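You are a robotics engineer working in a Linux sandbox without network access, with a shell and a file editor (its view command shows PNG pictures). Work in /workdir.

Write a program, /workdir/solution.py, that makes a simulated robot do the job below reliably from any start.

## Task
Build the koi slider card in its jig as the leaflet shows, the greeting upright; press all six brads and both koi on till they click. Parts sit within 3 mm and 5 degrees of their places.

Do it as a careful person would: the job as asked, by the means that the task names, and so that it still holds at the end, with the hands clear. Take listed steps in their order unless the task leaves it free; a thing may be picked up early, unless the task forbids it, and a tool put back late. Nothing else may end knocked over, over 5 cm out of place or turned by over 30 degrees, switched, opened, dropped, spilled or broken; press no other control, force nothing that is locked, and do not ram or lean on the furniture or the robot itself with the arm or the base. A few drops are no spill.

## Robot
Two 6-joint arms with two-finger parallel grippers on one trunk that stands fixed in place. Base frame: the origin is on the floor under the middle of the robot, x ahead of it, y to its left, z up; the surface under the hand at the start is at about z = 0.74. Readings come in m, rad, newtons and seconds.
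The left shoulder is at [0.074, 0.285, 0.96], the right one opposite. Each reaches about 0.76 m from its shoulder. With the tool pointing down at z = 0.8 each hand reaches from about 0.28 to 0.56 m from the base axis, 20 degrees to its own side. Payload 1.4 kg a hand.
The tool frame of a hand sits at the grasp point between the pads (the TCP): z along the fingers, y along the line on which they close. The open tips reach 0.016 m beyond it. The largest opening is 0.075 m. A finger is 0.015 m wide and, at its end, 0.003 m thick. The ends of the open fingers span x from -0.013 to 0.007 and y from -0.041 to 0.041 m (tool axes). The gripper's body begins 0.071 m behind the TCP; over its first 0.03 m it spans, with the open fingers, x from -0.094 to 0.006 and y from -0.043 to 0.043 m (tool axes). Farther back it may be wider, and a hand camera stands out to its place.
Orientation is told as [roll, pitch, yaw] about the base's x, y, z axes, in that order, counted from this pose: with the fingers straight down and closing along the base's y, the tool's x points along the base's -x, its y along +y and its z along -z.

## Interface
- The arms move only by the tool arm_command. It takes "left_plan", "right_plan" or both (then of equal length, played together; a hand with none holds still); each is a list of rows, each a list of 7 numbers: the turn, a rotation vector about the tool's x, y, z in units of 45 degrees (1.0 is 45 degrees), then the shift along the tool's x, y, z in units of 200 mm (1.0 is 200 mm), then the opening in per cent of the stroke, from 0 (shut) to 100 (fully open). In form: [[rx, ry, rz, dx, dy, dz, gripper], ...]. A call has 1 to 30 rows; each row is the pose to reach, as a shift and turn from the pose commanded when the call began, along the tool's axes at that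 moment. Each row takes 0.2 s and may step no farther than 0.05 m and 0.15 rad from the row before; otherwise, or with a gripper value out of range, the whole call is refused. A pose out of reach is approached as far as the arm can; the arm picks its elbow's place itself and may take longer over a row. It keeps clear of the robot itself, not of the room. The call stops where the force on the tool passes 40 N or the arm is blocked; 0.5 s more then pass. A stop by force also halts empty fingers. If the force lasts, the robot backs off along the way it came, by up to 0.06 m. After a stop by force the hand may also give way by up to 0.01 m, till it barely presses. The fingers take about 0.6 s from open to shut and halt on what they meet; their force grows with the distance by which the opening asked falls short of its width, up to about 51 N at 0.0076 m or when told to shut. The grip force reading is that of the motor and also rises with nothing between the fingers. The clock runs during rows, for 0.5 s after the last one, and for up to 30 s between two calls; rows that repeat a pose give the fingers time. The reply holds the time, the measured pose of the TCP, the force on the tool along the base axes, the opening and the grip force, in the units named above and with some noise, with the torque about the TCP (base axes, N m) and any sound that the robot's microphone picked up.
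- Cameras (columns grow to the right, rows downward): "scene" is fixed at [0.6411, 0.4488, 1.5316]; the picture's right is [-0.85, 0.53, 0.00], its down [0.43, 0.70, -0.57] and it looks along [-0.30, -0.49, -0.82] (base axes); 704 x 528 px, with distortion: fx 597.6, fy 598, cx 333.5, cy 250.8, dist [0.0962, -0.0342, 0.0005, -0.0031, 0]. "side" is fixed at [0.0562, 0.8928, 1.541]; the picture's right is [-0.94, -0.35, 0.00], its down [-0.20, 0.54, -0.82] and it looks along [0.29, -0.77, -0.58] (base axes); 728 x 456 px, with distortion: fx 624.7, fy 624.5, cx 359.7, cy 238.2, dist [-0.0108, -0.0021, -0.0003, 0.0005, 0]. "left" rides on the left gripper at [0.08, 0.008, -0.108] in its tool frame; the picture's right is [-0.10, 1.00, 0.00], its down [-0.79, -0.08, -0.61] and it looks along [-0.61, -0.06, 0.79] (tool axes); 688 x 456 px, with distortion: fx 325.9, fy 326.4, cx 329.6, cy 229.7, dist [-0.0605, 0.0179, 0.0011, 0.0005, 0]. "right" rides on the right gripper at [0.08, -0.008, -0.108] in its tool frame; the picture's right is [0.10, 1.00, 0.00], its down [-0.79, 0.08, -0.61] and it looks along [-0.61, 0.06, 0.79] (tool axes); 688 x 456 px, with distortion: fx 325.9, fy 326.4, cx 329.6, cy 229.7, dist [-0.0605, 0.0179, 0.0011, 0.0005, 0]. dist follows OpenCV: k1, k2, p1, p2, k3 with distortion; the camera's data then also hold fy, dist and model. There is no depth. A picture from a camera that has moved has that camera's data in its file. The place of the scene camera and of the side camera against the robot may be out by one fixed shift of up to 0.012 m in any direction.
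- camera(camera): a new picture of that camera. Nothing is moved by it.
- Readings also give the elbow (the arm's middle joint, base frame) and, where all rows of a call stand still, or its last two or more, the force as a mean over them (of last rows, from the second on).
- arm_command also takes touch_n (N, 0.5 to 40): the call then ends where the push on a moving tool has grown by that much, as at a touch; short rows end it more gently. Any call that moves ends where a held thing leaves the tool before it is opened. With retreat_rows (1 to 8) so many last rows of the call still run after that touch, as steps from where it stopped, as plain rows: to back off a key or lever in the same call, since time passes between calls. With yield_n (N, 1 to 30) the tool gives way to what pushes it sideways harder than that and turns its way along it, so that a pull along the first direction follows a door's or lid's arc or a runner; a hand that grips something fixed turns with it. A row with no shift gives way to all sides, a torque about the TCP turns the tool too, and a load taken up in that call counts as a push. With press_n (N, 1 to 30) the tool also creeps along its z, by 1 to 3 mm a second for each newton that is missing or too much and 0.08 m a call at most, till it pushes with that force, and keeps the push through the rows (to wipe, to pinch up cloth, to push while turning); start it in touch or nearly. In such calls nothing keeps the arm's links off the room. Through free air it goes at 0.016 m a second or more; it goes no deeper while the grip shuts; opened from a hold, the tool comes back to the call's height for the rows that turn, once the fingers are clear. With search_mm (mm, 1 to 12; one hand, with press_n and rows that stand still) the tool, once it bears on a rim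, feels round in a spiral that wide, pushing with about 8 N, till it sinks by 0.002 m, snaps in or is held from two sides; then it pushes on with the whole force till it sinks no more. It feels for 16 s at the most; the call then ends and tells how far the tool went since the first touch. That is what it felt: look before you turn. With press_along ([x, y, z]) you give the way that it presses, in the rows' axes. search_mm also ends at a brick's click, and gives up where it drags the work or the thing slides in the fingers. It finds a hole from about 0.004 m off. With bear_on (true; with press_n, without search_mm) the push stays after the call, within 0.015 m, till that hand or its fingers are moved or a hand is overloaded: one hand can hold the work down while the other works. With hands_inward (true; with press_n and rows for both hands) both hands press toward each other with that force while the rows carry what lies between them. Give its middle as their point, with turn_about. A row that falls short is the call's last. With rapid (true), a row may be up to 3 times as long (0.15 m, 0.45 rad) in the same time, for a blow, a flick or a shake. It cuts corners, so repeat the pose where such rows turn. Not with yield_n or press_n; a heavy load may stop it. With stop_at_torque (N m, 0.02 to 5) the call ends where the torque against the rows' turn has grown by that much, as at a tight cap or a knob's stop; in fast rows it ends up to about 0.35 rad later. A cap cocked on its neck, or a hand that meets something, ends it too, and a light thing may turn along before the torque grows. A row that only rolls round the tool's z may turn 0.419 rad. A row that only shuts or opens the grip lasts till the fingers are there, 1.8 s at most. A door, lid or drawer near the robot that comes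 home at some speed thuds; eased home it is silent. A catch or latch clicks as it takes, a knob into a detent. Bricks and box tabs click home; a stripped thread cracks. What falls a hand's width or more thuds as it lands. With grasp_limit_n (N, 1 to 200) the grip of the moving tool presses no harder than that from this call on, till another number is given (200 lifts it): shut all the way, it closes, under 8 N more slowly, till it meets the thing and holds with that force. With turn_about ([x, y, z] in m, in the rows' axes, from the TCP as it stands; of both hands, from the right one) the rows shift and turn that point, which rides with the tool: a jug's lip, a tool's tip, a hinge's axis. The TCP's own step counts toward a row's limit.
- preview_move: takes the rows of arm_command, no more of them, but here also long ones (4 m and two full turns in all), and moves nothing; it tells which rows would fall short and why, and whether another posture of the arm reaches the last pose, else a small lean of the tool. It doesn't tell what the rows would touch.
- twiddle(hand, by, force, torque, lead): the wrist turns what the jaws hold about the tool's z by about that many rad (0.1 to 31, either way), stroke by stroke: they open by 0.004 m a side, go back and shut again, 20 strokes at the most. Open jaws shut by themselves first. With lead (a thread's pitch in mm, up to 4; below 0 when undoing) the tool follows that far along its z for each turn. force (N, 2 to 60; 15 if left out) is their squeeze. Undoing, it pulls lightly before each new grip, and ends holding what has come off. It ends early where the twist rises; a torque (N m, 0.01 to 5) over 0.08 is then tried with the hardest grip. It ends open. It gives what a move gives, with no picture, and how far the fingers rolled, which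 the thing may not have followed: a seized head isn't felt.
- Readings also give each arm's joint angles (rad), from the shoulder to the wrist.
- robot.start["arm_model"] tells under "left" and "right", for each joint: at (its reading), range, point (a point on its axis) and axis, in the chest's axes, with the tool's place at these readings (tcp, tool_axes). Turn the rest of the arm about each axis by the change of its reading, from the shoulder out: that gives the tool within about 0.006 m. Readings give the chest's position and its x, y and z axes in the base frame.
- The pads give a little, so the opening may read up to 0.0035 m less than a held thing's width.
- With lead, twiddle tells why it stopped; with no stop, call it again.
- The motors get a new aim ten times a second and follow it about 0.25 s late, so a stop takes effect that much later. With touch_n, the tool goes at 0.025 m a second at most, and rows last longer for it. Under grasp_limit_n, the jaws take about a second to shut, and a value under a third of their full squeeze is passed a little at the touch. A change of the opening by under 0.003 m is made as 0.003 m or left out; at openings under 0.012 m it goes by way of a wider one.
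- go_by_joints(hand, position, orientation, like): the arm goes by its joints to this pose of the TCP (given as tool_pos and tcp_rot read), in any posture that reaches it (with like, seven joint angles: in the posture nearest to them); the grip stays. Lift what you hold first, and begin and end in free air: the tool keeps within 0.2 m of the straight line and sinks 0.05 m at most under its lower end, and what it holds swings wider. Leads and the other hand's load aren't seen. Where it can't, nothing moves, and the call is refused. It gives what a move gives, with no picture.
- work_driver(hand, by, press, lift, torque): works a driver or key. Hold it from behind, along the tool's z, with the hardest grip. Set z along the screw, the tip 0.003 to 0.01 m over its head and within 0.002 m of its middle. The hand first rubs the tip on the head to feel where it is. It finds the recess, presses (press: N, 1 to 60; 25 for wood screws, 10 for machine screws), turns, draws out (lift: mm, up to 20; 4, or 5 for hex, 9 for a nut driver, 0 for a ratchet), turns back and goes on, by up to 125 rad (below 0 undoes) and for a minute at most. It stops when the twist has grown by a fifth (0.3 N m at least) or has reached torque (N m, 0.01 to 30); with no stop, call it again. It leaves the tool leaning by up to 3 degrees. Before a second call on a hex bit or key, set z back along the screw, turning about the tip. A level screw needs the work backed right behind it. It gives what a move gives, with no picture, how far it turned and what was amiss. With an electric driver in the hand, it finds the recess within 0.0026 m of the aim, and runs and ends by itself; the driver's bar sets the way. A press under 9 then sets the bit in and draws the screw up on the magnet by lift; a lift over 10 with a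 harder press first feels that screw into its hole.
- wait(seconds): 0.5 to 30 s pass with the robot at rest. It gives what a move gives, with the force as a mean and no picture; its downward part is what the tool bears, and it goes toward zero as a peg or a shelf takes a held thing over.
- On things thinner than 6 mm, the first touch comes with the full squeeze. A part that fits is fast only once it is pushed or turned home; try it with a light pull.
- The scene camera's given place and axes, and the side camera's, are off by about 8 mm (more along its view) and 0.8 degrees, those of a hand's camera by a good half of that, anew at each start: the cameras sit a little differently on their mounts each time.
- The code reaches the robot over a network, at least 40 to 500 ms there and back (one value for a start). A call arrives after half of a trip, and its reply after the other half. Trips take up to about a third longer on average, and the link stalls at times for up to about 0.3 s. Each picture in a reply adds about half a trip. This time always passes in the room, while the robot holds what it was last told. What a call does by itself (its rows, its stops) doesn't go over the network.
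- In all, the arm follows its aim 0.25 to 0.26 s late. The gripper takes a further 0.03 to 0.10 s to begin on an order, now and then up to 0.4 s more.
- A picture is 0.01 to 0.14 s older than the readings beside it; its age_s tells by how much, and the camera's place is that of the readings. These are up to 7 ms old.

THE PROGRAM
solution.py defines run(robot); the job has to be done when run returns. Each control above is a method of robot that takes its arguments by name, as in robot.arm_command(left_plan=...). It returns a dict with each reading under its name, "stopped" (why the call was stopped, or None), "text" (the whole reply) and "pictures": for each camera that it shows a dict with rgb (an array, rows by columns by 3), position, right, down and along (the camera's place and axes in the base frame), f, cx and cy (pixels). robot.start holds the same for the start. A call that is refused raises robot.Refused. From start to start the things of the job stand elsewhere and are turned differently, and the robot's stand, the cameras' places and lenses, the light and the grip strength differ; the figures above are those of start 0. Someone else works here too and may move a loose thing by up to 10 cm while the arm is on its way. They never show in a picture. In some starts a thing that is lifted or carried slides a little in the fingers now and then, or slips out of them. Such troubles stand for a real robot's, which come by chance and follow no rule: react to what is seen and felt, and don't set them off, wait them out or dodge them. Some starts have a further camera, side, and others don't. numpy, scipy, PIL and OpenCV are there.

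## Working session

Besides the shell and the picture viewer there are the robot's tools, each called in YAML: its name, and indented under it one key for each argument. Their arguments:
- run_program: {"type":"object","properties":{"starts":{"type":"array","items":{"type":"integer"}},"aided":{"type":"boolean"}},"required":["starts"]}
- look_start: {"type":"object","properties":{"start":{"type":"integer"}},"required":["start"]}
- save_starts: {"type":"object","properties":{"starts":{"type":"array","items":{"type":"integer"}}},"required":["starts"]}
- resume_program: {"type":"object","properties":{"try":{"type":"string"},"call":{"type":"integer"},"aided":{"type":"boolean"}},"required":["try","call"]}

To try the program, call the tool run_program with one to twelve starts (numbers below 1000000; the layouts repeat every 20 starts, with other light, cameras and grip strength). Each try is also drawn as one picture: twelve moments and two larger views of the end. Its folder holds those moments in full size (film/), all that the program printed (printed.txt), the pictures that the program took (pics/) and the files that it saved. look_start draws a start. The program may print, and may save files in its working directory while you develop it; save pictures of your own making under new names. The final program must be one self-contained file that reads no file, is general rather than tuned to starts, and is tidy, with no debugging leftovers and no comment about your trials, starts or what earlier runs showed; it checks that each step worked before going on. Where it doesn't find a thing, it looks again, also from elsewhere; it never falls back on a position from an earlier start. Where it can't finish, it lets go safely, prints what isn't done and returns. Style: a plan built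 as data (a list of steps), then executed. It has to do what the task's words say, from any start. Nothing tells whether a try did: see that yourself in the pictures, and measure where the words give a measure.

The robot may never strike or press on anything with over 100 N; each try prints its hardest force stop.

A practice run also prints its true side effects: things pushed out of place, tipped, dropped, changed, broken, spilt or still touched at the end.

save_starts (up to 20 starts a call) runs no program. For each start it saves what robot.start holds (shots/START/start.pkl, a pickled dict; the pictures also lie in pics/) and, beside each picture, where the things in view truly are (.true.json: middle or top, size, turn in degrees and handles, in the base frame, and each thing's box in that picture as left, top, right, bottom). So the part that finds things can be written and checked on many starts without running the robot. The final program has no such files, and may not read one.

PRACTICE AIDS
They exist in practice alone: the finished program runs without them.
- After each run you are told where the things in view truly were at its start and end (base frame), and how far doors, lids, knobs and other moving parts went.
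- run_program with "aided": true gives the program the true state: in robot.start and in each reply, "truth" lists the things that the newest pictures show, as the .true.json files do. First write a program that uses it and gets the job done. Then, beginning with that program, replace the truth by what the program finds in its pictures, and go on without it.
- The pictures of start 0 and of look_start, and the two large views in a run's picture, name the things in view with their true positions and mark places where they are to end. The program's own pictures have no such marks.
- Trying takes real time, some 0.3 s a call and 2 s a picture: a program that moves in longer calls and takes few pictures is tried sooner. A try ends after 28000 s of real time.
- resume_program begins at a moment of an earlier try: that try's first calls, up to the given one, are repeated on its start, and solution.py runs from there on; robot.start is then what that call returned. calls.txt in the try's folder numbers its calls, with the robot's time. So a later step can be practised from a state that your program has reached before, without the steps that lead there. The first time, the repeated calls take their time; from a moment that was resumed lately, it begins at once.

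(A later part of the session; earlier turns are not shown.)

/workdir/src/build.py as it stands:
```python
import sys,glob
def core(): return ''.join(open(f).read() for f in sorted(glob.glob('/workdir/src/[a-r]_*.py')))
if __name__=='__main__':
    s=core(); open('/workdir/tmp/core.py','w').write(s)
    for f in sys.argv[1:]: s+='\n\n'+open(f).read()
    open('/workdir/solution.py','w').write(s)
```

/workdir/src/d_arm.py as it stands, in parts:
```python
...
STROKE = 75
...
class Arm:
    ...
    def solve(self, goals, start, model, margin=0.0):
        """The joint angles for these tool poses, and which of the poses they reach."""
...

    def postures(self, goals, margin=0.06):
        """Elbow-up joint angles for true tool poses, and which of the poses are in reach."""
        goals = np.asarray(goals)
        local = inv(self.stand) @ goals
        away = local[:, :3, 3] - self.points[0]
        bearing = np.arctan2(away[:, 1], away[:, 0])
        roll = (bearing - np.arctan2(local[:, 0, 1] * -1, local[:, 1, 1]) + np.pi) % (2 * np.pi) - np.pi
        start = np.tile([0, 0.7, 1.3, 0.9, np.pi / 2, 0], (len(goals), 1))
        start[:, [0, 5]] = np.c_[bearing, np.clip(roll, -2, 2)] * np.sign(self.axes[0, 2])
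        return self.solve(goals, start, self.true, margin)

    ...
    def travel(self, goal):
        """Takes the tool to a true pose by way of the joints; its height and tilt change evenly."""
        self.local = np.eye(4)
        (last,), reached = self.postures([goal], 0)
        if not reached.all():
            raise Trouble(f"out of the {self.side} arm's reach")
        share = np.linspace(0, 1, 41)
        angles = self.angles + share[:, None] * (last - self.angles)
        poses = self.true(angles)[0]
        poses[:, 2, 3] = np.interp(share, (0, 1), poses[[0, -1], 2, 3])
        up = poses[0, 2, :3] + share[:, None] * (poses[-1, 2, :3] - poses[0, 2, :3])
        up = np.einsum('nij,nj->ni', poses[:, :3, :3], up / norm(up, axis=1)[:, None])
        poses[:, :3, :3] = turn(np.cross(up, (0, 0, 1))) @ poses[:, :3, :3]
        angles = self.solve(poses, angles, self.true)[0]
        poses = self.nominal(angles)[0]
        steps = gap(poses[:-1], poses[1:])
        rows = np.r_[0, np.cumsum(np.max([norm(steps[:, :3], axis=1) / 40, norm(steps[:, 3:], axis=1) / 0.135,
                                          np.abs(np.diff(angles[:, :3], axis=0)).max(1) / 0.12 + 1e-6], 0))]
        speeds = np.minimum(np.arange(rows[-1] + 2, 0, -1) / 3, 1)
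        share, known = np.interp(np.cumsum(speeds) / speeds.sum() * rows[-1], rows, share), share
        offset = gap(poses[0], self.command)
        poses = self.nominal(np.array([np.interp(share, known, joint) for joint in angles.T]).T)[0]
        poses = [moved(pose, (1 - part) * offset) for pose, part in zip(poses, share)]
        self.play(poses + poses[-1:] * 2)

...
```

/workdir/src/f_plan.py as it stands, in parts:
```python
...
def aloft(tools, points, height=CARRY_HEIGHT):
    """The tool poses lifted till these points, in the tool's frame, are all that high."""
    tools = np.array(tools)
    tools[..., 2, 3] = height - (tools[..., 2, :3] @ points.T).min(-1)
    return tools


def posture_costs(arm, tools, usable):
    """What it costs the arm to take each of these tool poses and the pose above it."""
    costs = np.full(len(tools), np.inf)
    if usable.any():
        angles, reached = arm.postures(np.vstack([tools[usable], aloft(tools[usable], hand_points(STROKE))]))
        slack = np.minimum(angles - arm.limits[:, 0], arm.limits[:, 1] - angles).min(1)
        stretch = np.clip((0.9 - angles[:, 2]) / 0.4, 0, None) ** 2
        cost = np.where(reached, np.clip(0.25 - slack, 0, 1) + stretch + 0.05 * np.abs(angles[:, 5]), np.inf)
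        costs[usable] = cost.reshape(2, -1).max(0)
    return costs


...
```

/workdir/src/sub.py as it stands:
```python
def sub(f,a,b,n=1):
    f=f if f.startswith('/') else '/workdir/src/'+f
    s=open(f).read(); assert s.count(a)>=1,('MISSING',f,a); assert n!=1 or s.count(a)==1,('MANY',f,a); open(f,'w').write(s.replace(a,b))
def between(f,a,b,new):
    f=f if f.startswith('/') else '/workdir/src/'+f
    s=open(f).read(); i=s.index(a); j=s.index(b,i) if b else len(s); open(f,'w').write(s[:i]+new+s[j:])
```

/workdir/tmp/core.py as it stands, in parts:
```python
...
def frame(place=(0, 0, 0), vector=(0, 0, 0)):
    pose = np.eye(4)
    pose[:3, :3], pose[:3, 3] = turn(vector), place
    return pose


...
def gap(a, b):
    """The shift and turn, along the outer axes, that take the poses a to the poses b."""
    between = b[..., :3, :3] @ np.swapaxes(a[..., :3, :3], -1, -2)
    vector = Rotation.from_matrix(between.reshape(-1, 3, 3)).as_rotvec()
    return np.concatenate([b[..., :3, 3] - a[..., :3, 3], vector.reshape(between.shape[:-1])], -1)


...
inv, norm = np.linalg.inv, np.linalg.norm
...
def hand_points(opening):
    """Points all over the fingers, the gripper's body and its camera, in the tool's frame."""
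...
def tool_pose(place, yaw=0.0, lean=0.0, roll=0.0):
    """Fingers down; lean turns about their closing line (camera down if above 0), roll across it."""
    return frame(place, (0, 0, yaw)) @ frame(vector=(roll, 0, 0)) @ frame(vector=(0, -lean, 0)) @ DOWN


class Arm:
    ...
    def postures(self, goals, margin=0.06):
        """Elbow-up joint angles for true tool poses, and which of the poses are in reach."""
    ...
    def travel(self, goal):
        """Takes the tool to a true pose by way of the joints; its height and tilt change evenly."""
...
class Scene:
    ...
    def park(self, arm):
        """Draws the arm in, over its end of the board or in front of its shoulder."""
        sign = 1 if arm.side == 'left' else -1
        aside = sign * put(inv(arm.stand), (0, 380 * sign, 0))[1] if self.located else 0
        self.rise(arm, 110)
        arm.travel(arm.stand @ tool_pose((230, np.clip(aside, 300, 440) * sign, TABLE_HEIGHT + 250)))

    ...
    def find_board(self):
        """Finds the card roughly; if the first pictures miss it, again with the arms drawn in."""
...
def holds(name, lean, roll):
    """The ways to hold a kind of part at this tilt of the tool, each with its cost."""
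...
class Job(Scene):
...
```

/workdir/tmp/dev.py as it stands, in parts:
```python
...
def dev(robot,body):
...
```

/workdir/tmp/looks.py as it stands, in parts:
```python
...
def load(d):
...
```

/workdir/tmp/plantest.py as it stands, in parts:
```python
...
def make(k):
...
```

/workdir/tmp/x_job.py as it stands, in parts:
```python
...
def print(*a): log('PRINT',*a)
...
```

View /workdir/tmp/m1.png

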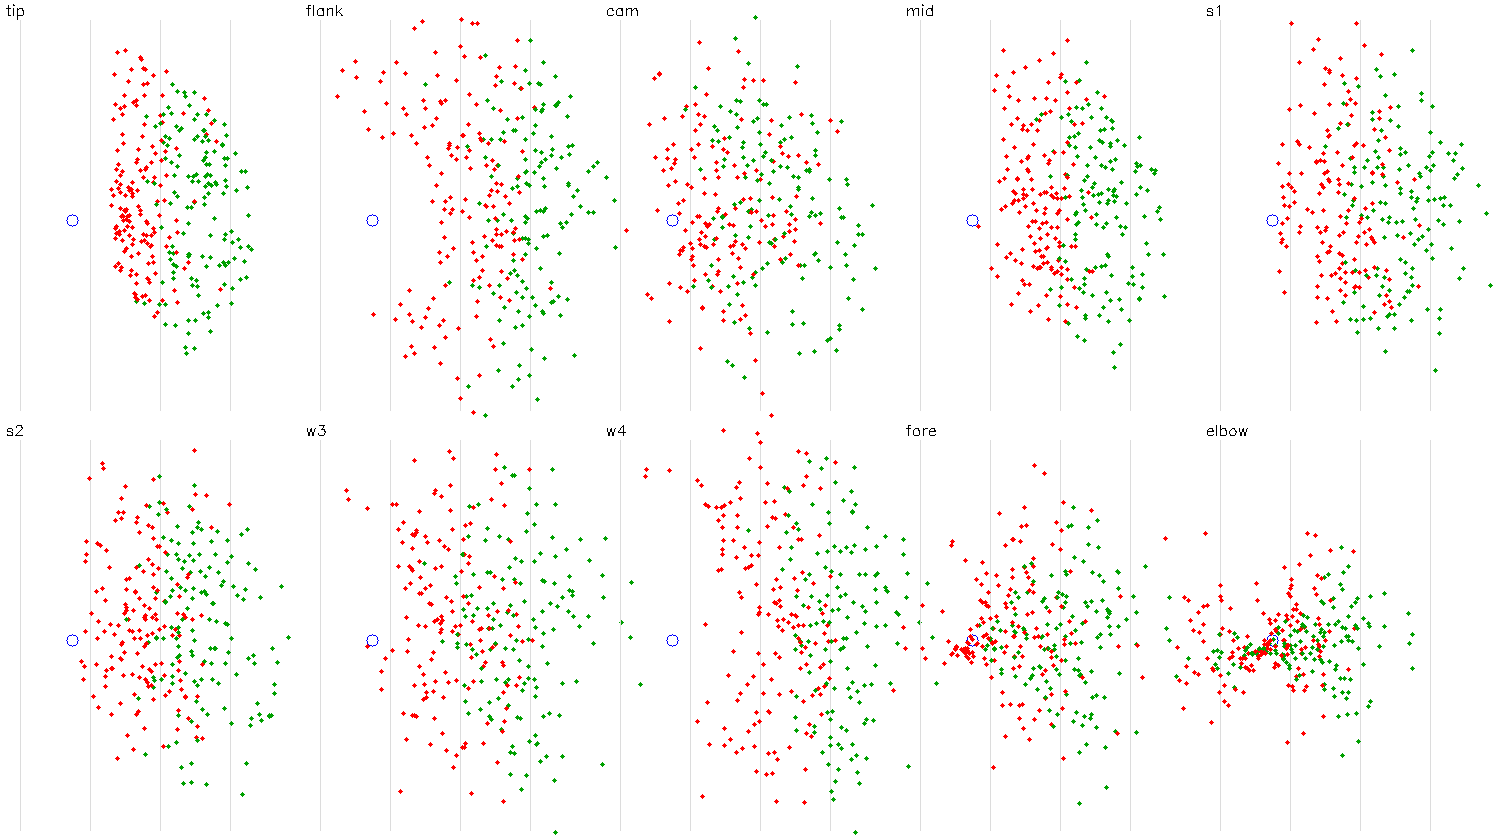

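```bash
cd /workdir/tmp; cat > pv3.py <<'E'
exec(open('pv2.py').read().split("names=")[0])
Ts=np.array([o[1] for o in out])
for i in np.argsort(Ts[:,0,3])[:200]:
    if not B[i] and Ts[i,0,3]<205: print('ok ',Ts[i,:3,3],'zaxis',Ts[i,:3,2]*100,'xaxis',Ts[i,:3,0]*100,'q',np.degrees(Q[i]))
for i in np.argsort(-Ts[:,0,3]):
    if B[i] and Ts[i,0,3]>212: print('bad',Ts[i,:3,3],'zaxis',Ts[i,:3,2]*100,'xaxis',Ts[i,:3,0]*100,'q',np.degrees(Q[i]),SH[i])
def score(x):
    m=np.min([(Ts@np.r_[x[4*k:4*k+3],1])[:,0]-x[4*k+3] for k in range(len(x)//4)],0); return m
def loss(x): return np.log1p(np.exp(np.clip(score(x)*np.where(B,1,-1)/3,-30,8))).sum()
for n in (1,2,3):
    r=de(loss,[(-120,120),(-1,1),(-200,30),(0,260)]*n,seed=1,maxiter=300,tol=1e-4); print(r.x,r.fun,((score(r.x)<0)!=B).sum())
E
python3 pv3.py
```

```text
ok  [ 170. -402.  772.] zaxis [-29.   6. -95.] xaxis [-89.  34.  30.] q [-33.  23. 139.  34.  96. -11.]
ok  [179. 402. 836.] zaxis [-23.  20. -95.] xaxis [-97. -12.  21.] q [-21.   3. 142.  44. 105. -14.]
ok  [ 180. -137.  858.] zaxis [   6.   -3. -100.] xaxis [-99.   8.  -7.] q [ 47.  -4. 137.  46.  94.  52.]
ok  [186. 232. 766.] zaxis [-44. -12. -89.] xaxis [-88.  25.  41.] q [ 14.  31. 134.  39.  77.  -2.]
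ok  [196. 154. 796.] zaxis [-24. -12. -96.] xaxis [-70. -66.  26.] q [ 25.  14. 141.  34.  78.  67.]
ok  [ 198. -265.  776.] zaxis [-24.  13. -96.] xaxis [-97.  -3.  24.] q [  4.  18. 143.  32.  82.   2.]
ok  [ 198. -234.  765.] zaxis [-51.   0. -86.] xaxis [-78.  41.  47.] q [ 11.  37. 128.  46.  85.  33.]
ok  [ 201. -289.  850.] zaxis [ 15. -65. -74.] xaxis [-55.  57. -61.] q [ 34.  -6. 147.  57. 129.  93.]
ok  [203. 375. 853.] zaxis [ 17. -10. -98.] xaxis [-98.  -6. -16.] q [-31. -14. 146.  43.  80. -27.]
ok  [ 203. -408.  797.] zaxis [-33.  19. -92.] xaxis [-94.  -5.  33.] q [-30.  27. 126.  50.  90. -31.]
ok  [ 204. -146.  772.] zaxis [-28. -20. -94.] xaxis [-71. -62.  34.] q [ 44.  35. 119.  46.  87.   3.]
bad [283. 383. 796.] zaxis [ 41.  23. -88.] xaxis [-86. -22. -46.] q [-16.  -3. 158.  -2.  96.  -1.] 0.008
bad [276. 172. 768.] zaxis [ 43.  23. -87.] xaxis [-48. -76. -44.] q [ 39.  10. 152.   5. 117.  90.] 0.033
bad [ 270. -145.  836.] zaxis [ 32. -32. -89.] xaxis [ 80. -41.  43.] q [ 62.  15. 134.  40. 116. -88.] 0.023
bad [ 266. -159.  791.] zaxis [  3. -50. -87.] xaxis [ 60. -68.  41.] q [ 55.  35. 117.  51. 108. -68.] 0.005
bad [264. 127. 772.] zaxis [ 53.  24. -81.] xaxis [-47. -71. -52.] q [ 53.  13. 148.   9. 125. 101.] 0.059
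bad [260. 115. 813.] zaxis [ 39. -35. -85.] xaxis [-85.  21. -48.] q [ 38.  -2. 153.  -2.  88.  21.] 0.003
bad [244. 260. 845.] zaxis [ 45. -12. -88.] xaxis [-85.  25. -47.] q [ 12. -30. 160.  22.  89.  -4.] 0.01
bad [238. 348. 790.] zaxis [ 27. -22. -94.] xaxis [-75.  56. -35.] q [-20.  -5. 158.  17.  72. -55.] 0.003
bad [ 235. -356.  770.] zaxis [-11.   4. -99.] xaxis [49. 87. -2.] q [-30.  11. 150.  26.  91.  89.] 0.014
bad [ 229. -139.  838.] zaxis [ 37.  50. -78.] xaxis [-16. -79. -58.] q [ 44. -24. 164.   2.  84. -27.] 0.007
bad [ 225. -287.  755.] zaxis [-20.  -5. -98.] xaxis [ 25.  96. -10.] q [ -6.  14. 152.  26.  94.  99.] 0.006
bad [223. 404. 762.] zaxis [ 13.  -2. -99.] xaxis [ 42. -90.   7.] q [-50.  11. 155.  11.  84.  65.] 0.028
bad [ 223. -190.  818.] zaxis [  9.  63. -77.] xaxis [-16. -76. -63.] q [ 14. -15. 161.  17.  54. -59.] 0.008
bad [ 220. -307.  851.] zaxis [ 45.  31. -84.] xaxis [29. 84. 46.] q [-52. -21. 165.  34.  57.  62.] 0.021
bad [ 219. -329.  850.] zaxis [ 49. -31. -82.] xaxis [-58.  59. -57.] q [ -2. -49. 166.  32. 107.  36.] 0.007
bad [ 219. -385.  828.] zaxis [ 17. -21. -96.] xaxis [63. 77. -6.] q [-39. -28. 163.  29.  93.  89.] 0.024
bad [214. 315. 830.] zaxis [  2. -41. -91.] xaxis [ 38. -84.  39.] q [-42.   3. 150.  44.  71.  68.] 0.019
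[-42.   1. -37. 228.] 92.76697891313829 19
[ -22.   -1. -180.  193.  -44.    1.  -34.  228.] 76.37366982430626 19
[ -35.   -1.  -28.  221.  -17.   -1. -184.  188. -120.    1. -113.  194.] 70.09864774757567 17
```

```bash
cd /workdir/tmp; cat > x_prev.py <<'E'
def body(robot):
    S=Job(robot); S.find_board(); rng=np.random.default_rng(1); out=[]
    for a,places in ((S.arms[0],[(0,740),(-30,740)]),(S.arms[1],[(-30,740),(-298,749),(-150,749),(-420,749)])):
        sg=1 if a.side=='left' else -1
        for y,z in places:
            a.travel(a.stand@tool_pose((330,y*0.7+85*sg,830)))
            k=0
            while k<70:
                T=tool_pose((rng.uniform(155,215),y,z+rng.choice([17,17,40,70])),rng.uniform(-1.2,1.2),rng.uniform(-0.7,0.2),rng.uniform(-0.4,0.4))
                q,ok=a.postures([a.stand@T],0)
                if not ok[0]: continue
                k+=1; st=gap(np.eye(4),inv(a.command)@T)
                rep=robot.preview_move(**{a.side+'_plan':[[*(st[3:]/(np.pi/4)).tolist(),*(st[:3]/200).tolist(),int(rng.choice([25,100]))]]})
                out.append((a.side,T,q[0],{k:v for k,v in rep.items() if k!='pictures'},REC.calls[-1][1]))
        S.park(a)
    pickle.dump(out,open('prev.pkl','wb'))
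def run(robot): dev(robot,body)
E
cd ../src; python3 build.py ../tmp/dev.py ../tmp/x_prev.py
```

```text
(no output)
```

run_program:
  starts: [2]

```text
start 2: the program ran to its end; ended at 119 s after 432 calls; force stops 0; side effects: none; picture: runs/024_start2/film.png
truly, at the start (base frame, m): black spacer strip middle [0.459, -0.3, 0.761], turned -90.0 degrees; black spacer strip middle [0.411, -0.3, 0.761], turned -90.0 degrees; black spacer strip middle [0.363, -0.3, 0.761], turned -90.0 degrees; mint green inked band middle [0.372, 0.19, 0.76], turned -90.0 degrees; teal inked band middle [0.297, 0.19, 0.76], turned -90.0 degrees; blue inked band middle [0.447, 0.19, 0.76], turned -90.0 degrees; greeting banner middle [0.227, 0.19, 0.76], turned -90.0 degrees; lily pad middle [0.227, -0.245, 0.76], turned -90.0 degrees; white slider middle [0.27, 0.017, 0.755], turned 124.0 degrees; lily pad middle [0.227, -0.345, 0.76], turned -90.0 degrees; white slider middle [0.27, -0.095, 0.755], turned -90.0 degrees; orange koi middle [0.297, -0.242, 0.761], turned -90.0 degrees; orange koi middle [0.297, -0.342, 0.761], turned -90.0 degrees; gold brad middle [0.169, -0.03, 0.745], turned -104.0 degrees; gold brad middle [0.182, -0.296, 0.754], turned -109.0 degrees; gold brad middle [0.221, -0.101, 0.754], turned 60.0 degrees
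truly, at the end (base frame, m): black spacer strip middle [0.459, -0.3, 0.761], turned -90.0 degrees; black spacer strip middle [0.411, -0.3, 0.761], turned -90.0 degrees; black spacer strip middle [0.363, -0.3, 0.761], turned -90.0 degrees; mint green inked band middle [0.372, 0.19, 0.76], turned -90.0 degrees; teal inked band middle [0.297, 0.19, 0.76], turned -90.0 degrees; blue inked band middle [0.447, 0.19, 0.76], turned -90.0 degrees; greeting banner middle [0.227, 0.19, 0.76], turned -90.0 degrees; lily pad middle [0.227, -0.245, 0.76], turned -90.0 degrees; white slider middle [0.27, 0.017, 0.755], turned 124.0 degrees; lily pad middle [0.227, -0.345, 0.76], turned -90.0 degrees; white slider middle [0.27, -0.095, 0.755], turned -90.0 degrees; orange koi middle [0.297, -0.242, 0.761], turned -90.0 degrees; orange koi middle [0.297, -0.342, 0.761], turned -90.0 degrees; gold brad middle [0.169, -0.03, 0.745], turned -104.0 degrees; gold brad middle [0.182, -0.296, 0.754], turned -109.0 degrees; gold brad middle [0.221, -0.101, 0.754], turned 60.0 degrees
```

```bash
cd /workdir/tmp; cat > pv4.py <<'E'
import pickle,re
from core import *
from scipy.optimize import differential_evolution as de
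np.set_printoptions(precision=0,suppress=True,linewidth=160)
out=pickle.load(open('../runs/024_start2/prev.pkl','rb'))
im=np.full((2*330,3*420,3),255,np.uint8)
for k in range(6):
    ox,oy=k%3*420,k//3*330; o=out[70*k:70*k+70]; cv2.putText(im,'%s y=%d'%(o[0][0],o[0][1][1,3]),(ox+5,oy+15),0,0.5,(0,0,0))
    for x in (160,170,180,190,200,210): cv2.line(im,(ox+(x-150)*6,oy+20),(ox+(x-150)*6,oy+320),(220,220,220)); cv2.putText(im,str(x),(ox+(x-150)*6-10,oy+325),0,0.4,(0,0,0))
    cv2.line(im,(ox,oy+100),(ox+400,oy+100),(220,220,220))
    for s,T,q,r,kw in o:
        c=(0,160,0) if r['text'].startswith('every') else (0,0,255); p=(ox+int((T[0,3]-150)*6),oy+100-int(T[0,2]*300))
        cv2.circle(im,p,4,c,-1 if T[2,3]<770 else 1); cv2.putText(im,'%d'%np.degrees(np.arctan2(T[1,0],-T[0,0])),(p[0]+4,p[1]),0,0.3,c)
cv2.imwrite('m1.png',im)
E
python3 pv4.py
```

```text
(no output)
```

View /workdir/tmp/m1.png

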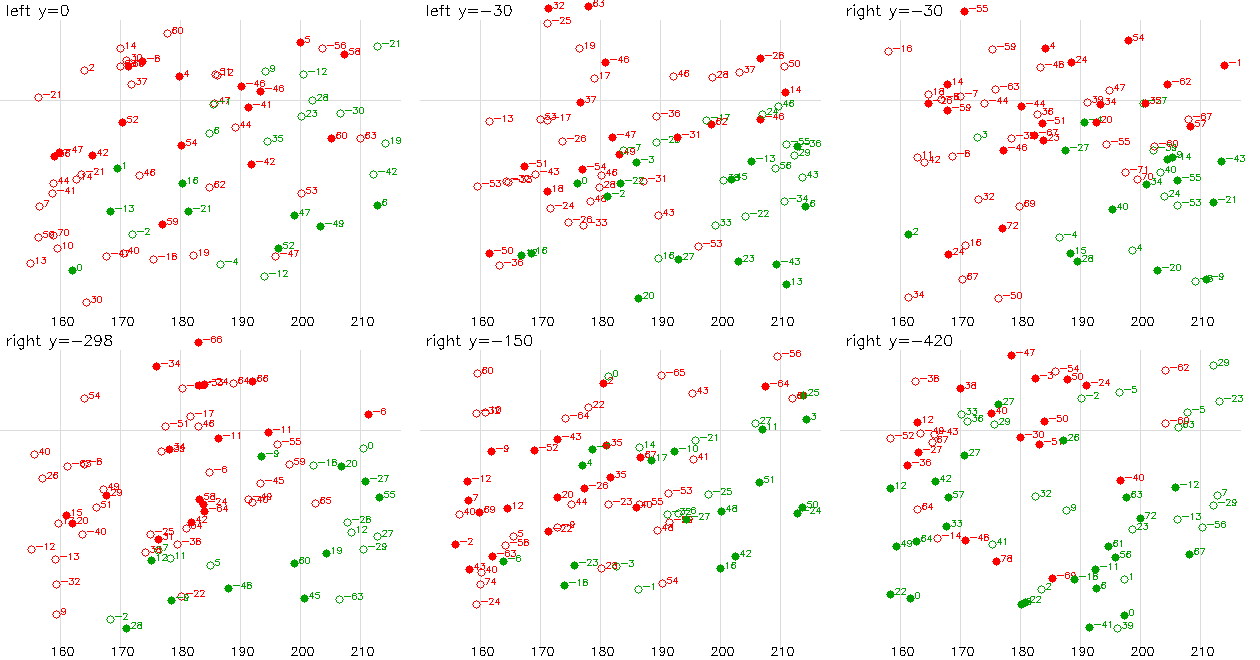

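```bash
cd /workdir/tmp; cat > pv5.py <<'E'
import pickle,re
from core import *
from scipy.optimize import differential_evolution as de
np.set_printoptions(precision=0,suppress=True,linewidth=160)
out=pickle.load(open('../runs/024_start2/prev.pkl','rb'))
op=np.array([list(o[4].values())[0][0][6]*0.75 for o in out]+[75]*300)
out+=pickle.load(open('../runs/023_start2/prev.pkl','rb'))
Ts=np.array([o[1] for o in out]); B=np.array(['body' in o[3]['text'] for o in out]); Y=np.abs(Ts[:,1,3])
for name,sel in(('mid',Y<200),('shoulder',(Y>=200)&(Y<370)),('all',Y<370)):
    T=Ts[sel]; b=B[sel]; o=op[sel]
    def score(x):
        a=T[:,0,3]+T[:,0,0]*x[0]+T[:,0,2]*x[1]+np.abs(T[:,0,1])*(o/2*x[8]+x[2])-x[3]
        c=T[:,0,3]+T[:,0,0]*x[4]+T[:,0,2]*x[5]+np.abs(T[:,0,1])*x[6]-x[7]
        d=T[:,0,3]+T[:,0,0]*x[9]+T[:,0,2]*x[10]-x[11]
        f=lambda s:s
        return np.min([T[:,0,3]+T[:,0,0]*x[0]+T[:,0,2]*x[1]-np.abs(T[:,0,1])*(o/2*x[8]+x[2])-x[3],T[:,0,3]+T[:,0,0]*x[4]+T[:,0,2]*x[5]-np.abs(T[:,0,1])*x[6]-x[7],d],0)
    def loss(x): return np.log1p(np.exp(np.clip(score(x)*np.where(b,1,-1)/2,-30,6))).sum()
    r=de(loss,[(-60,20),(-40,30),(0,40),(100,240),(-100,80),(-120,-30),(0,60),(100,260),(0,1),(-100,90),(-220,-60),(100,260)],seed=1,maxiter=400,tol=1e-4); print(name,len(b),r.x,'%.2f'%r.x[8],'%.0f'%r.fun,((score(r.x)<0)!=b).sum())
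E
python3 pv5.py
```

```text
mid 365 [ -44.   30.   40.  177.  -42.  -49.   23.  221.    0.   37. -220.  133.] 0.12 109 35
shoulder 243 [   6.  -19.   40.  168.   62. -113.   20.  140.    0.  -56.  -60.  224.] 0.00 32 10
all 608 [ -52.  -40.   40.  150.   -6.  -35.   39.  183.    1.  -31. -152.  204.] 1.00 162 48
```

```bash
cd /workdir/tmp; cat > pv6.py <<'E'
exec(open('pv5.py').read().split("for name,sel")[0])
def sc(T,x): return np.minimum(T[:,0]@np.r_[x[0],0,x[1],1]-x[2]*np.abs(T[:,0,1]), T[:,0]@np.r_[x[3],0,x[4],1]-x[5]*np.abs(T[:,0,1])+x[6])
def loss(x):
    s=sc(Ts,x); th=np.sort(s[B])[-2]; return -np.sum(1/(1+np.exp(-np.clip((s[~B]-th)/2,-30,30))))
r=de(loss,[(-100,20),(-200,0),(0,60),(-30,30),(-30,20),(0,60),(0,80)],seed=0,maxiter=300,tol=1e-4); s=sc(Ts,r.x); print(r.x,r.fun,(~B).sum(),np.sort(s[B])[-8:])
for name,x in (('fit',r.x),('one',[-42,-45,25,-42,-45,25,0]),('two',[-40,-60,30,0,0,40,55])):
    s=sc(Ts,x); print(name,'bad top',np.sort(s[B])[-8:],'ok pct',np.percentile(s[~B],[0,10,25,50]))
    for p in((169,-30,740),(181,-298,749)):
        print('  target',[round(sc(np.array([frame(p)@h for h in [next(iter(holds('brad',np.radians(l),0)))[0]]])@np.eye(4) if 0 else np.array([frame(p,(0,0,-np.pi/2))@next(iter(holds('brad',np.radians(l),0)))[0]]),x)[0]) for l in(0,-10,-20,-30,-35)])
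E
python3 pv6.py
```

```text
[ -32. -136.   15.   12.   15.   45.   80.] -204.93694381346066 310 [233. 234. 234. 234. 234. 234. 234. 250.]
fit bad top [233. 234. 234. 234. 234. 234. 234. 250.] ok pct [161. 213. 229. 242.]
  target [202, 227, 238, 238, 239]
  target [214, 239, 250, 250, 251]
one bad top [243. 243. 247. 249. 253. 258. 270. 293.] ok pct [174. 215. 226. 239.]
  target [212, 221, 229, 235, 238]
  target [224, 233, 241, 247, 250]
two bad top [233. 240. 243. 243. 245. 246. 260. 283.] ok pct [174. 211. 223. 236.]
  target [210, 222, 229, 231, 232]
  target [222, 234, 241, 243, 244]
```

```bash
cd /workdir/src; cat > /tmp/e3.py <<'E'
from sub import *
f='d_arm.py'
sub(f,'''    def postures(self, goals, margin=0.06):''','''    def leeway(self, tools):
        """How far the gripper's body and fingertips stay ahead of what the robot keeps clear round its trunk."""
        ahead = (inv(self.stand) @ tools)[:, 0]
        return np.minimum(ahead @ (-32, 0, -136, 1) - 15 * abs(ahead[:, 1]) - 235,
                          ahead @ (12, 0, 15, 1) - 45 * abs(ahead[:, 1]) - 155)

    def postures(self, goals, margin=0.06):''')
sub(f,'''        angles = self.solve(poses, angles, self.true)[0]
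''','''        leeway = self.leeway(poses)
        wanted = np.minimum(np.minimum(leeway[0] + 200 * share, leeway[-1] + 200 * (1 - share)), 10)
        poses[:, :3, 3] += (wanted - leeway).clip(0)[:, None] * self.stand[:3, 0]
        angles = self.solve(poses, angles, self.true)[0]
''')
f='f_plan.py'
sub(f,'''        angles, reached = arm.postures(np.vstack([tools[usable], aloft(tools[usable], hand_points(STROKE))]))
''','''        tools = np.vstack([tools[usable], aloft(tools[usable], hand_points(STROKE))])
        angles, reached = arm.postures(tools)
        cramped = np.clip((10 - arm.leeway(tools)) / 25, 0, None)
''')
sub(f,"cost = np.where(reached, np.clip(0.25 - slack, 0, 1) + stretch + 0.05 * np.abs(angles[:, 5]), np.inf)","cost = np.clip(0.25 - slack, 0, 1) + stretch + cramped + 0.05 * np.abs(angles[:, 5])\n        cost[~reached | (cramped > 1.8)] = np.inf")
E
PYTHONPATH=. python3 /tmp/e3.py; python3 build.py; cd ../tmp; cat > far.py <<'E'
from plantest import *
# which tool poses reach the far seats at all?
for k in (3,6):
    S=make(k)
    for name,seat in (('mint band',(44,0,13)),('teal band',(0,0,13)),('strip',(44,0,11))):
      for arm in S.arms:
        res=[]
        for roll in range(0,25,3):
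            best=None
            for lean in range(-35,56,5):
              for sg in(1,-1):
                W,c=holds(name,np.radians(lean),np.radians(roll*sg)); T=frame(seat)@W
                q,ok=arm.postures(np.vstack([T,aloft(T,hand_points(75),35)])); ok=ok.reshape(2,-1).all(0); e=q[:,2].reshape(2,-1).min(0)*ok
                if ok.any() and(best is None or e.max()>best[0]): best=(e.max(),lean,W[e.argmax()][1,3])
            if best: res.append('r%d:e%.0f l%d y%.0f'%(roll,np.degrees(best[0]),best[1],best[2]))
        print(k,name,arm.side,res[:5])
E
time python3 far.py
```

```text
3 mint band left ['r12:e32 l55 y71', 'r15:e43 l55 y71', 'r18:e50 l55 y71', 'r21:e56 l55 y71', 'r24:e62 l55 y71']
3 mint band right ['r9:e29 l55 y-40', 'r12:e42 l55 y-56', 'r15:e51 l55 y-56', 'r18:e58 l50 y-70', 'r21:e64 l50 y-70']
3 teal band left ['r0:e36 l55 y71', 'r3:e46 l55 y71', 'r6:e53 l55 y71', 'r9:e59 l55 y71', 'r12:e64 l55 y71']
3 teal band right ['r0:e43 l55 y-40', 'r3:e51 l55 y-40', 'r6:e58 l55 y-40', 'r9:e64 l55 y-56', 'r12:e70 l55 y-56']
3 strip left ['r12:e32 l55 y71', 'r15:e43 l55 y71', 'r18:e50 l55 y71', 'r21:e56 l55 y71', 'r24:e62 l55 y71']
3 strip right ['r9:e29 l55 y-43', 'r12:e42 l55 y-56', 'r15:e51 l55 y-56', 'r18:e58 l50 y-70', 'r21:e64 l50 y-70']
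6 mint band left ['r9:e28 l55 y-18', 'r12:e41 l50 y39', 'r15:e51 l50 y39', 'r18:e58 l40 y68', 'r21:e65 l40 y68']
6 mint band right ['r15:e32 l55 y-71', 'r18:e42 l55 y-71', 'r21:e49 l55 y-71', 'r24:e55 l55 y-71']
6 teal band left ['r0:e43 l55 y-18', 'r3:e51 l55 y-18', 'r6:e58 l55 y-18', 'r9:e64 l55 y-18', 'r12:e69 l50 y39']
6 teal band right ['r3:e37 l55 y-71', 'r6:e46 l55 y-71', 'r9:e53 l55 y-71', 'r12:e59 l55 y-71', 'r15:e64 l55 y-71']
6 strip left ['r9:e30 l55 y11', 'r12:e42 l55 y11', 'r15:e51 l50 y32', 'r18:e58 l40 y68', 'r21:e65 l40 y68']
6 strip right ['r15:e32 l55 y-71', 'r18:e42 l55 y-71', 'r21:e49 l55 y-71', 'r24:e55 l55 y-71']
real	1m3.884s
user	1m4.003s
sys	0m0.076s
```

```bash
cd /workdir/src; wc -l *.py; cat a_geo.py b_shapes.py
```

```text
   56 a_geo.py
  165 b_shapes.py
    6 build.py
  222 c_view.py
  261 d_arm.py
  207 e_scene.py
   94 f_plan.py
  175 g_job.py
    5 resume.py
    6 sub.py
 1197 total
"""Builds the koi slider card in its jig.

Lengths are in mm. The board's frame has its origin on the board under the middle of the card,
x away from the robot, y to its left and z up. Poses are 4 x 4 matrices.
"""
import itertools
from dataclasses import dataclass

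import cv2
import numpy as np
from scipy.spatial.transform import Rotation


# ---------------------------------------------------------------- frames

def turn(vector):
    vector = np.asarray(vector, float)
    return Rotation.from_rotvec(vector.reshape(-1, 3)).as_matrix().reshape(vector.shape + (3,))


def frame(place=(0, 0, 0), vector=(0, 0, 0)):
    pose = np.eye(4)
    pose[:3, :3], pose[:3, 3] = turn(vector), place
    return pose


def put(pose, points):
    return np.asarray(points, float) @ pose[:3, :3].T + pose[:3, 3]


def gap(a, b):
    """The shift and turn, along the outer axes, that take the poses a to the poses b."""
    between = b[..., :3, :3] @ np.swapaxes(a[..., :3, :3], -1, -2)
    vector = Rotation.from_matrix(between.reshape(-1, 3, 3)).as_rotvec()
    return np.concatenate([b[..., :3, 3] - a[..., :3, 3], vector.reshape(between.shape[:-1])], -1)


def moved(pose, step):
    """The pose shifted by step[:3] and, if given, turned about its own origin by step[3:]."""
    new = pose.copy()
    new[:3, 3] += step[:3]
    if len(step) == 6:
        new[:3, :3] = turn(step[3:]) @ pose[:3, :3]
    return new


def raised(pose, height):
    return moved(pose, (0, 0, height))


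def spread(*sigmas):
    return np.diag(np.square(np.hstack(sigmas)))


inv, norm = np.linalg.inv, np.linalg.norm


# ---------------------------------------------------------------- shapes
# A shape is a list of convex solids, each a pair of its corners and its colour.

# The table and what shows through a hole may have any colour.
COLOURS = dict(any=(130, 137, 133), wood=(190, 165, 110), white=(226, 231, 214),
               blue=(68, 110, 179), teal=(59, 177, 175), mint=(150, 215, 172),
               amber=(248, 194, 120), black=(46, 49, 47), green=(76, 148, 65),
               orange=(222, 112, 45), peach=(225, 190, 135), shade=(125, 115, 90),
               gold=(150, 110, 30), finger=(52, 53, 49))
TABLE_HEIGHT = 740
BOARD_X, BOARD_Y, BOARD_THICK = (-210, 100), (-360, 360), 9
CARD_TOP, RAIL_TOP, PIN_TOP = 3, 10, 19
LEAFLET_FOOT, LEAFLET_SLOPE = 132, 0.45
ROWS = dict(far=44, middle=0, near=-44)
LANES = dict(far=22, near=-22)
PIN_Y = dict(left=74, right=-74)


def prism(outline, low, high):
    return np.array([(x, y, z) for z in (low, high) for x, y in outline], float)


def block(xs, ys, low, high):
    return prism(list(itertools.product(xs, ys)), low, high)


def ring(radius, x=0, y=0):
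    angle = np.arange(24) * np.pi / 12
    return np.c_[x + radius * np.cos(angle), y + radius * np.sin(angle)]


def lathe(profile, x=0, y=0):
    return np.vstack([np.c_[ring(radius, x, y), np.full(24, z)] for radius, z in profile])


def punched(solids, top):
    return solids + [(lathe([(2.4, top + 0.01)], 0, y), 'any') for y in PIN_Y.values()]


def band(colour, near, far):
    ends = [(block((-21, 21), (24.5 * s, 89 * s), 0, 3), colour) for s in (-1, 1)]
    return punched(ends + [(block((near, far), (-25, 25), 0, 3), colour)], 3)


def banner():
    halves = [[(0, -83.5), (10 * s, -87), (10 * s, 87), (0, 83.5)] for s in (-1, 1)]
    return punched([(prism(half, 0, 3), 'white') for half in halves], 3)


def koi():
    """Its origin is under the middle of its socket; its head points along -y."""
    body = np.array([(0.8, -22.2), (3.8, -20), (5.6, -17), (6.7, -13), (6.9, -8), (6.3, -3), (5.1, 3), (3.5, 9),
                     (1.2, 18.2), (-1.9, 18.2), (-3.8, 14), (-5.1, 9), (-6, 3), (-5.9, -3), (-5.4, -8),
                     (-4.5, -13), (-3.2, -17), (-1.7, -20)])
    solids = [(prism(body, 9, 9.01), 'orange'), (prism(body * 1.03, 6, 9), 'peach'),
              (lathe([(7.5, 0), (7.5, 5.9)]), 'shade'),
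              (prism(ring(1) * (3.1, 3.7) + (1.3, -7.5), 9, 9.02), 'white'),
              (prism(ring(1) * (2.5, 3.2) + (-1.1, 4.5), 9, 9.02), 'white')]
    for s in (-1, 1):
        tail = [(0, 16), (2.8 * s, 16.3), (7 * s, 22), (8.9 * s, 28.7), (0, 25.3)]
        fin = [(6 * s, -2), (11.8 * s, -0.8), (10.7 * s, -8), (6 * s, -10.5)]
        solids += [(prism(tail, 6, 8.9), 'peach'), (prism(fin, 6, 8.9), 'peach')]
    return solids


def card():
    top = CARD_TOP
    solids = [(block((-69, 69), (-92, 92), 0, top), 'white')]
    for x, colour in zip(ROWS.values(), ('mint', 'teal', 'blue')):
        solids.append((block((x - 12, x + 12), (-88, 88), top, top + 0.01), colour))
    for x in LANES.values():
        solids.append((prism(np.vstack([ring(8, x, 23), ring(8, x, -23)]), top, top + 0.01), 'amber'))
    return solids


def jig():
    """The board with all that is fixed on it."""
    solids = [(block(BOARD_X, BOARD_Y, -BOARD_THICK, 0), 'wood')] + card()
    for s, t in itertools.product((-1, 1), repeat=2):
        solids += [(block((50 * s, 79 * s), (92.5 * t, 101 * t), 0, 7), 'wood'),
                   (block((69.5 * s, 79 * s), (71 * t, 101 * t), 0, 7), 'wood'),
                   (block((14 * s, 30 * s), (34.5 * t, 41 * t), CARD_TOP, 6.9), 'white')]
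    for xs, y in (((-41, 89), -290), ((-41, 89), -200), ((-195, 90), 200), ((-195, 90), 290)):
        solids.append((block(xs, (y - 4, y + 4), 0, RAIL_TOP), 'wood'))
    for x, y in itertools.product((-90, -160), (-190, -290)):
        solids.append((lathe([(11, 0), (11, 8)], x, y), 'wood'))
    for x, y in itertools.product(ROWS.values(), PIN_Y.values()):
        for low, high in ((CARD_TOP, 6.9), (6.9, 9.9), (9.9, 12.9)):
            solids.append((lathe([(2, low), (2, high)], x, y), 'gold'))
        solids.append((lathe([(2, 12.9), (2, 16), (0.6, PIN_TOP)], x, y), 'gold'))
    return solids


SHAPES = {
    'strip': punched([(block((-8, 8), (-85, 85), 0, 4), 'black')], 4),
    'mint band': band('mint', -15.3, 21),
    'teal band': band('teal', -15.3, 15.3),
    'blue band': band('blue', -21, 15.3),
    'banner': banner(),
    'lily pad': [(lathe([(16.8, 0), (16.8, 3)]), 'green'), (lathe([(2.5, 3.01)]), 'any')],
    'slider': [(lathe([(13, 0), (13, 3)]), 'white'), (lathe([(5, 3), (5, 6.9)]), 'white'),
               (lathe([(5, 6.9), (5, 13)]), 'white')],
    'brad': [(lathe([(7, 0), (7, 7.8), (6, 9.8), (3.5, 11.1), (1, 11.5)]), 'gold')],
    'koi': koi(),
}

# Cuts through a finger in the tool's frame: z; x of the camera's side and of the flank;
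# y of the outer face and of the flank's inner edge, both counted from the pad.
FINGER = np.array([(16, 5.4, -3.7, 2, 0), (15.06, 7.06, -5.43, 2.52, 0), (0.9, 6.77, -17.72, 5.24, 0),
                   (-11.45, 6.96, -28.85, 7.31, 0.77), (-28.8, 7.25, -42.4, 14.21, 1.4),
                   (-49, 7.22, -66, 22.74, 2), (-66, 9, -93, 28, 2.5)])
BODY = [(block((-94, 8), (-45, 45), -100, -66), 'finger')]


def fingers(opening):
    cuts = [[(near, 0, z), (near, outer, z), (flank, max(outer, inner), z), (flank, inner, z)]
            for z, near, flank, outer, inner in FINGER]
    return [((np.array(a + b) + (0, opening / 2, 0)) * (1, s, 1), 'finger')
            for a, b in zip(cuts, cuts[1:]) for s in (-1, 1)]


def hand_points(opening):
    """Points all over the fingers, the gripper's body and its camera, in the tool's frame."""
    levels = np.r_[16, 15, 13:-12:-3, -16:-67:-10]
    near, flank, outer = (np.interp(-levels, -FINGER[:, 0], FINGER[:, i]) for i in (1, 2, 3))
    points = [(x, s * (opening / 2 + y), z) for z, a, b, thick in zip(levels, near, flank, outer)
              for x in np.linspace(a, b, 6) for y in (0, thick) for s in (-1, 1)]
    points += itertools.product(np.linspace(-94, 10, 5), (-45, 0, 45), (-70, -100))
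    return np.array(points + list(itertools.product((65, 95), (-30, 0, 30), (-100, -140))), float)


@dataclass(eq=False)
class Thing:
    kind: str
    solids: list
    pose: np.ndarray
    seen: int = 0

    def corners(self):
        return put(self.pose, np.vstack([corners for corners, _ in self.solids]))


class Relief:
    """How high things stand over each mm of the table, widened by a margin."""
    CORNER = np.array([-450, -600])

    def __init__(self, things, margin=0):
        self.cells = np.full((1200, 800), -BOARD_THICK, np.float32)
        solids = [put(thing.pose, corners) for thing in things for corners, _ in thing.solids]
        for corners in sorted(solids, key=lambda corners: corners[:, 2].max()):
            flat = ((corners[:, :2] - self.CORNER) * 16).astype(np.int32)
            cv2.fillConvexPoly(self.cells, cv2.convexHull(flat), corners[:, 2].max(), shift=4)
        self.cells = cv2.dilate(self.cells, cv2.getStructuringElement(cv2.MORPH_ELLIPSE, (2 * margin + 1,) * 2))

    def at(self, points):
        index = np.clip(np.rint(points[..., :2] - self.CORNER).astype(int), 0, (799, 1199))
        return self.cells[index[..., 1], index[..., 0]]

    def room(self, poses, points):
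        """How far these points clear everything at each pose, the leaning leaflet included."""
        points = np.einsum('nij,kj->nki', poses[:, :3, :3], points) + poses[:, None, :3, 3]
        leaflet = (points[..., 0] - LEAFLET_FOOT) / LEAFLET_SLOPE - BOARD_THICK
        return (points[..., 2] - np.maximum(self.at(points), leaflet)).min(1)
```

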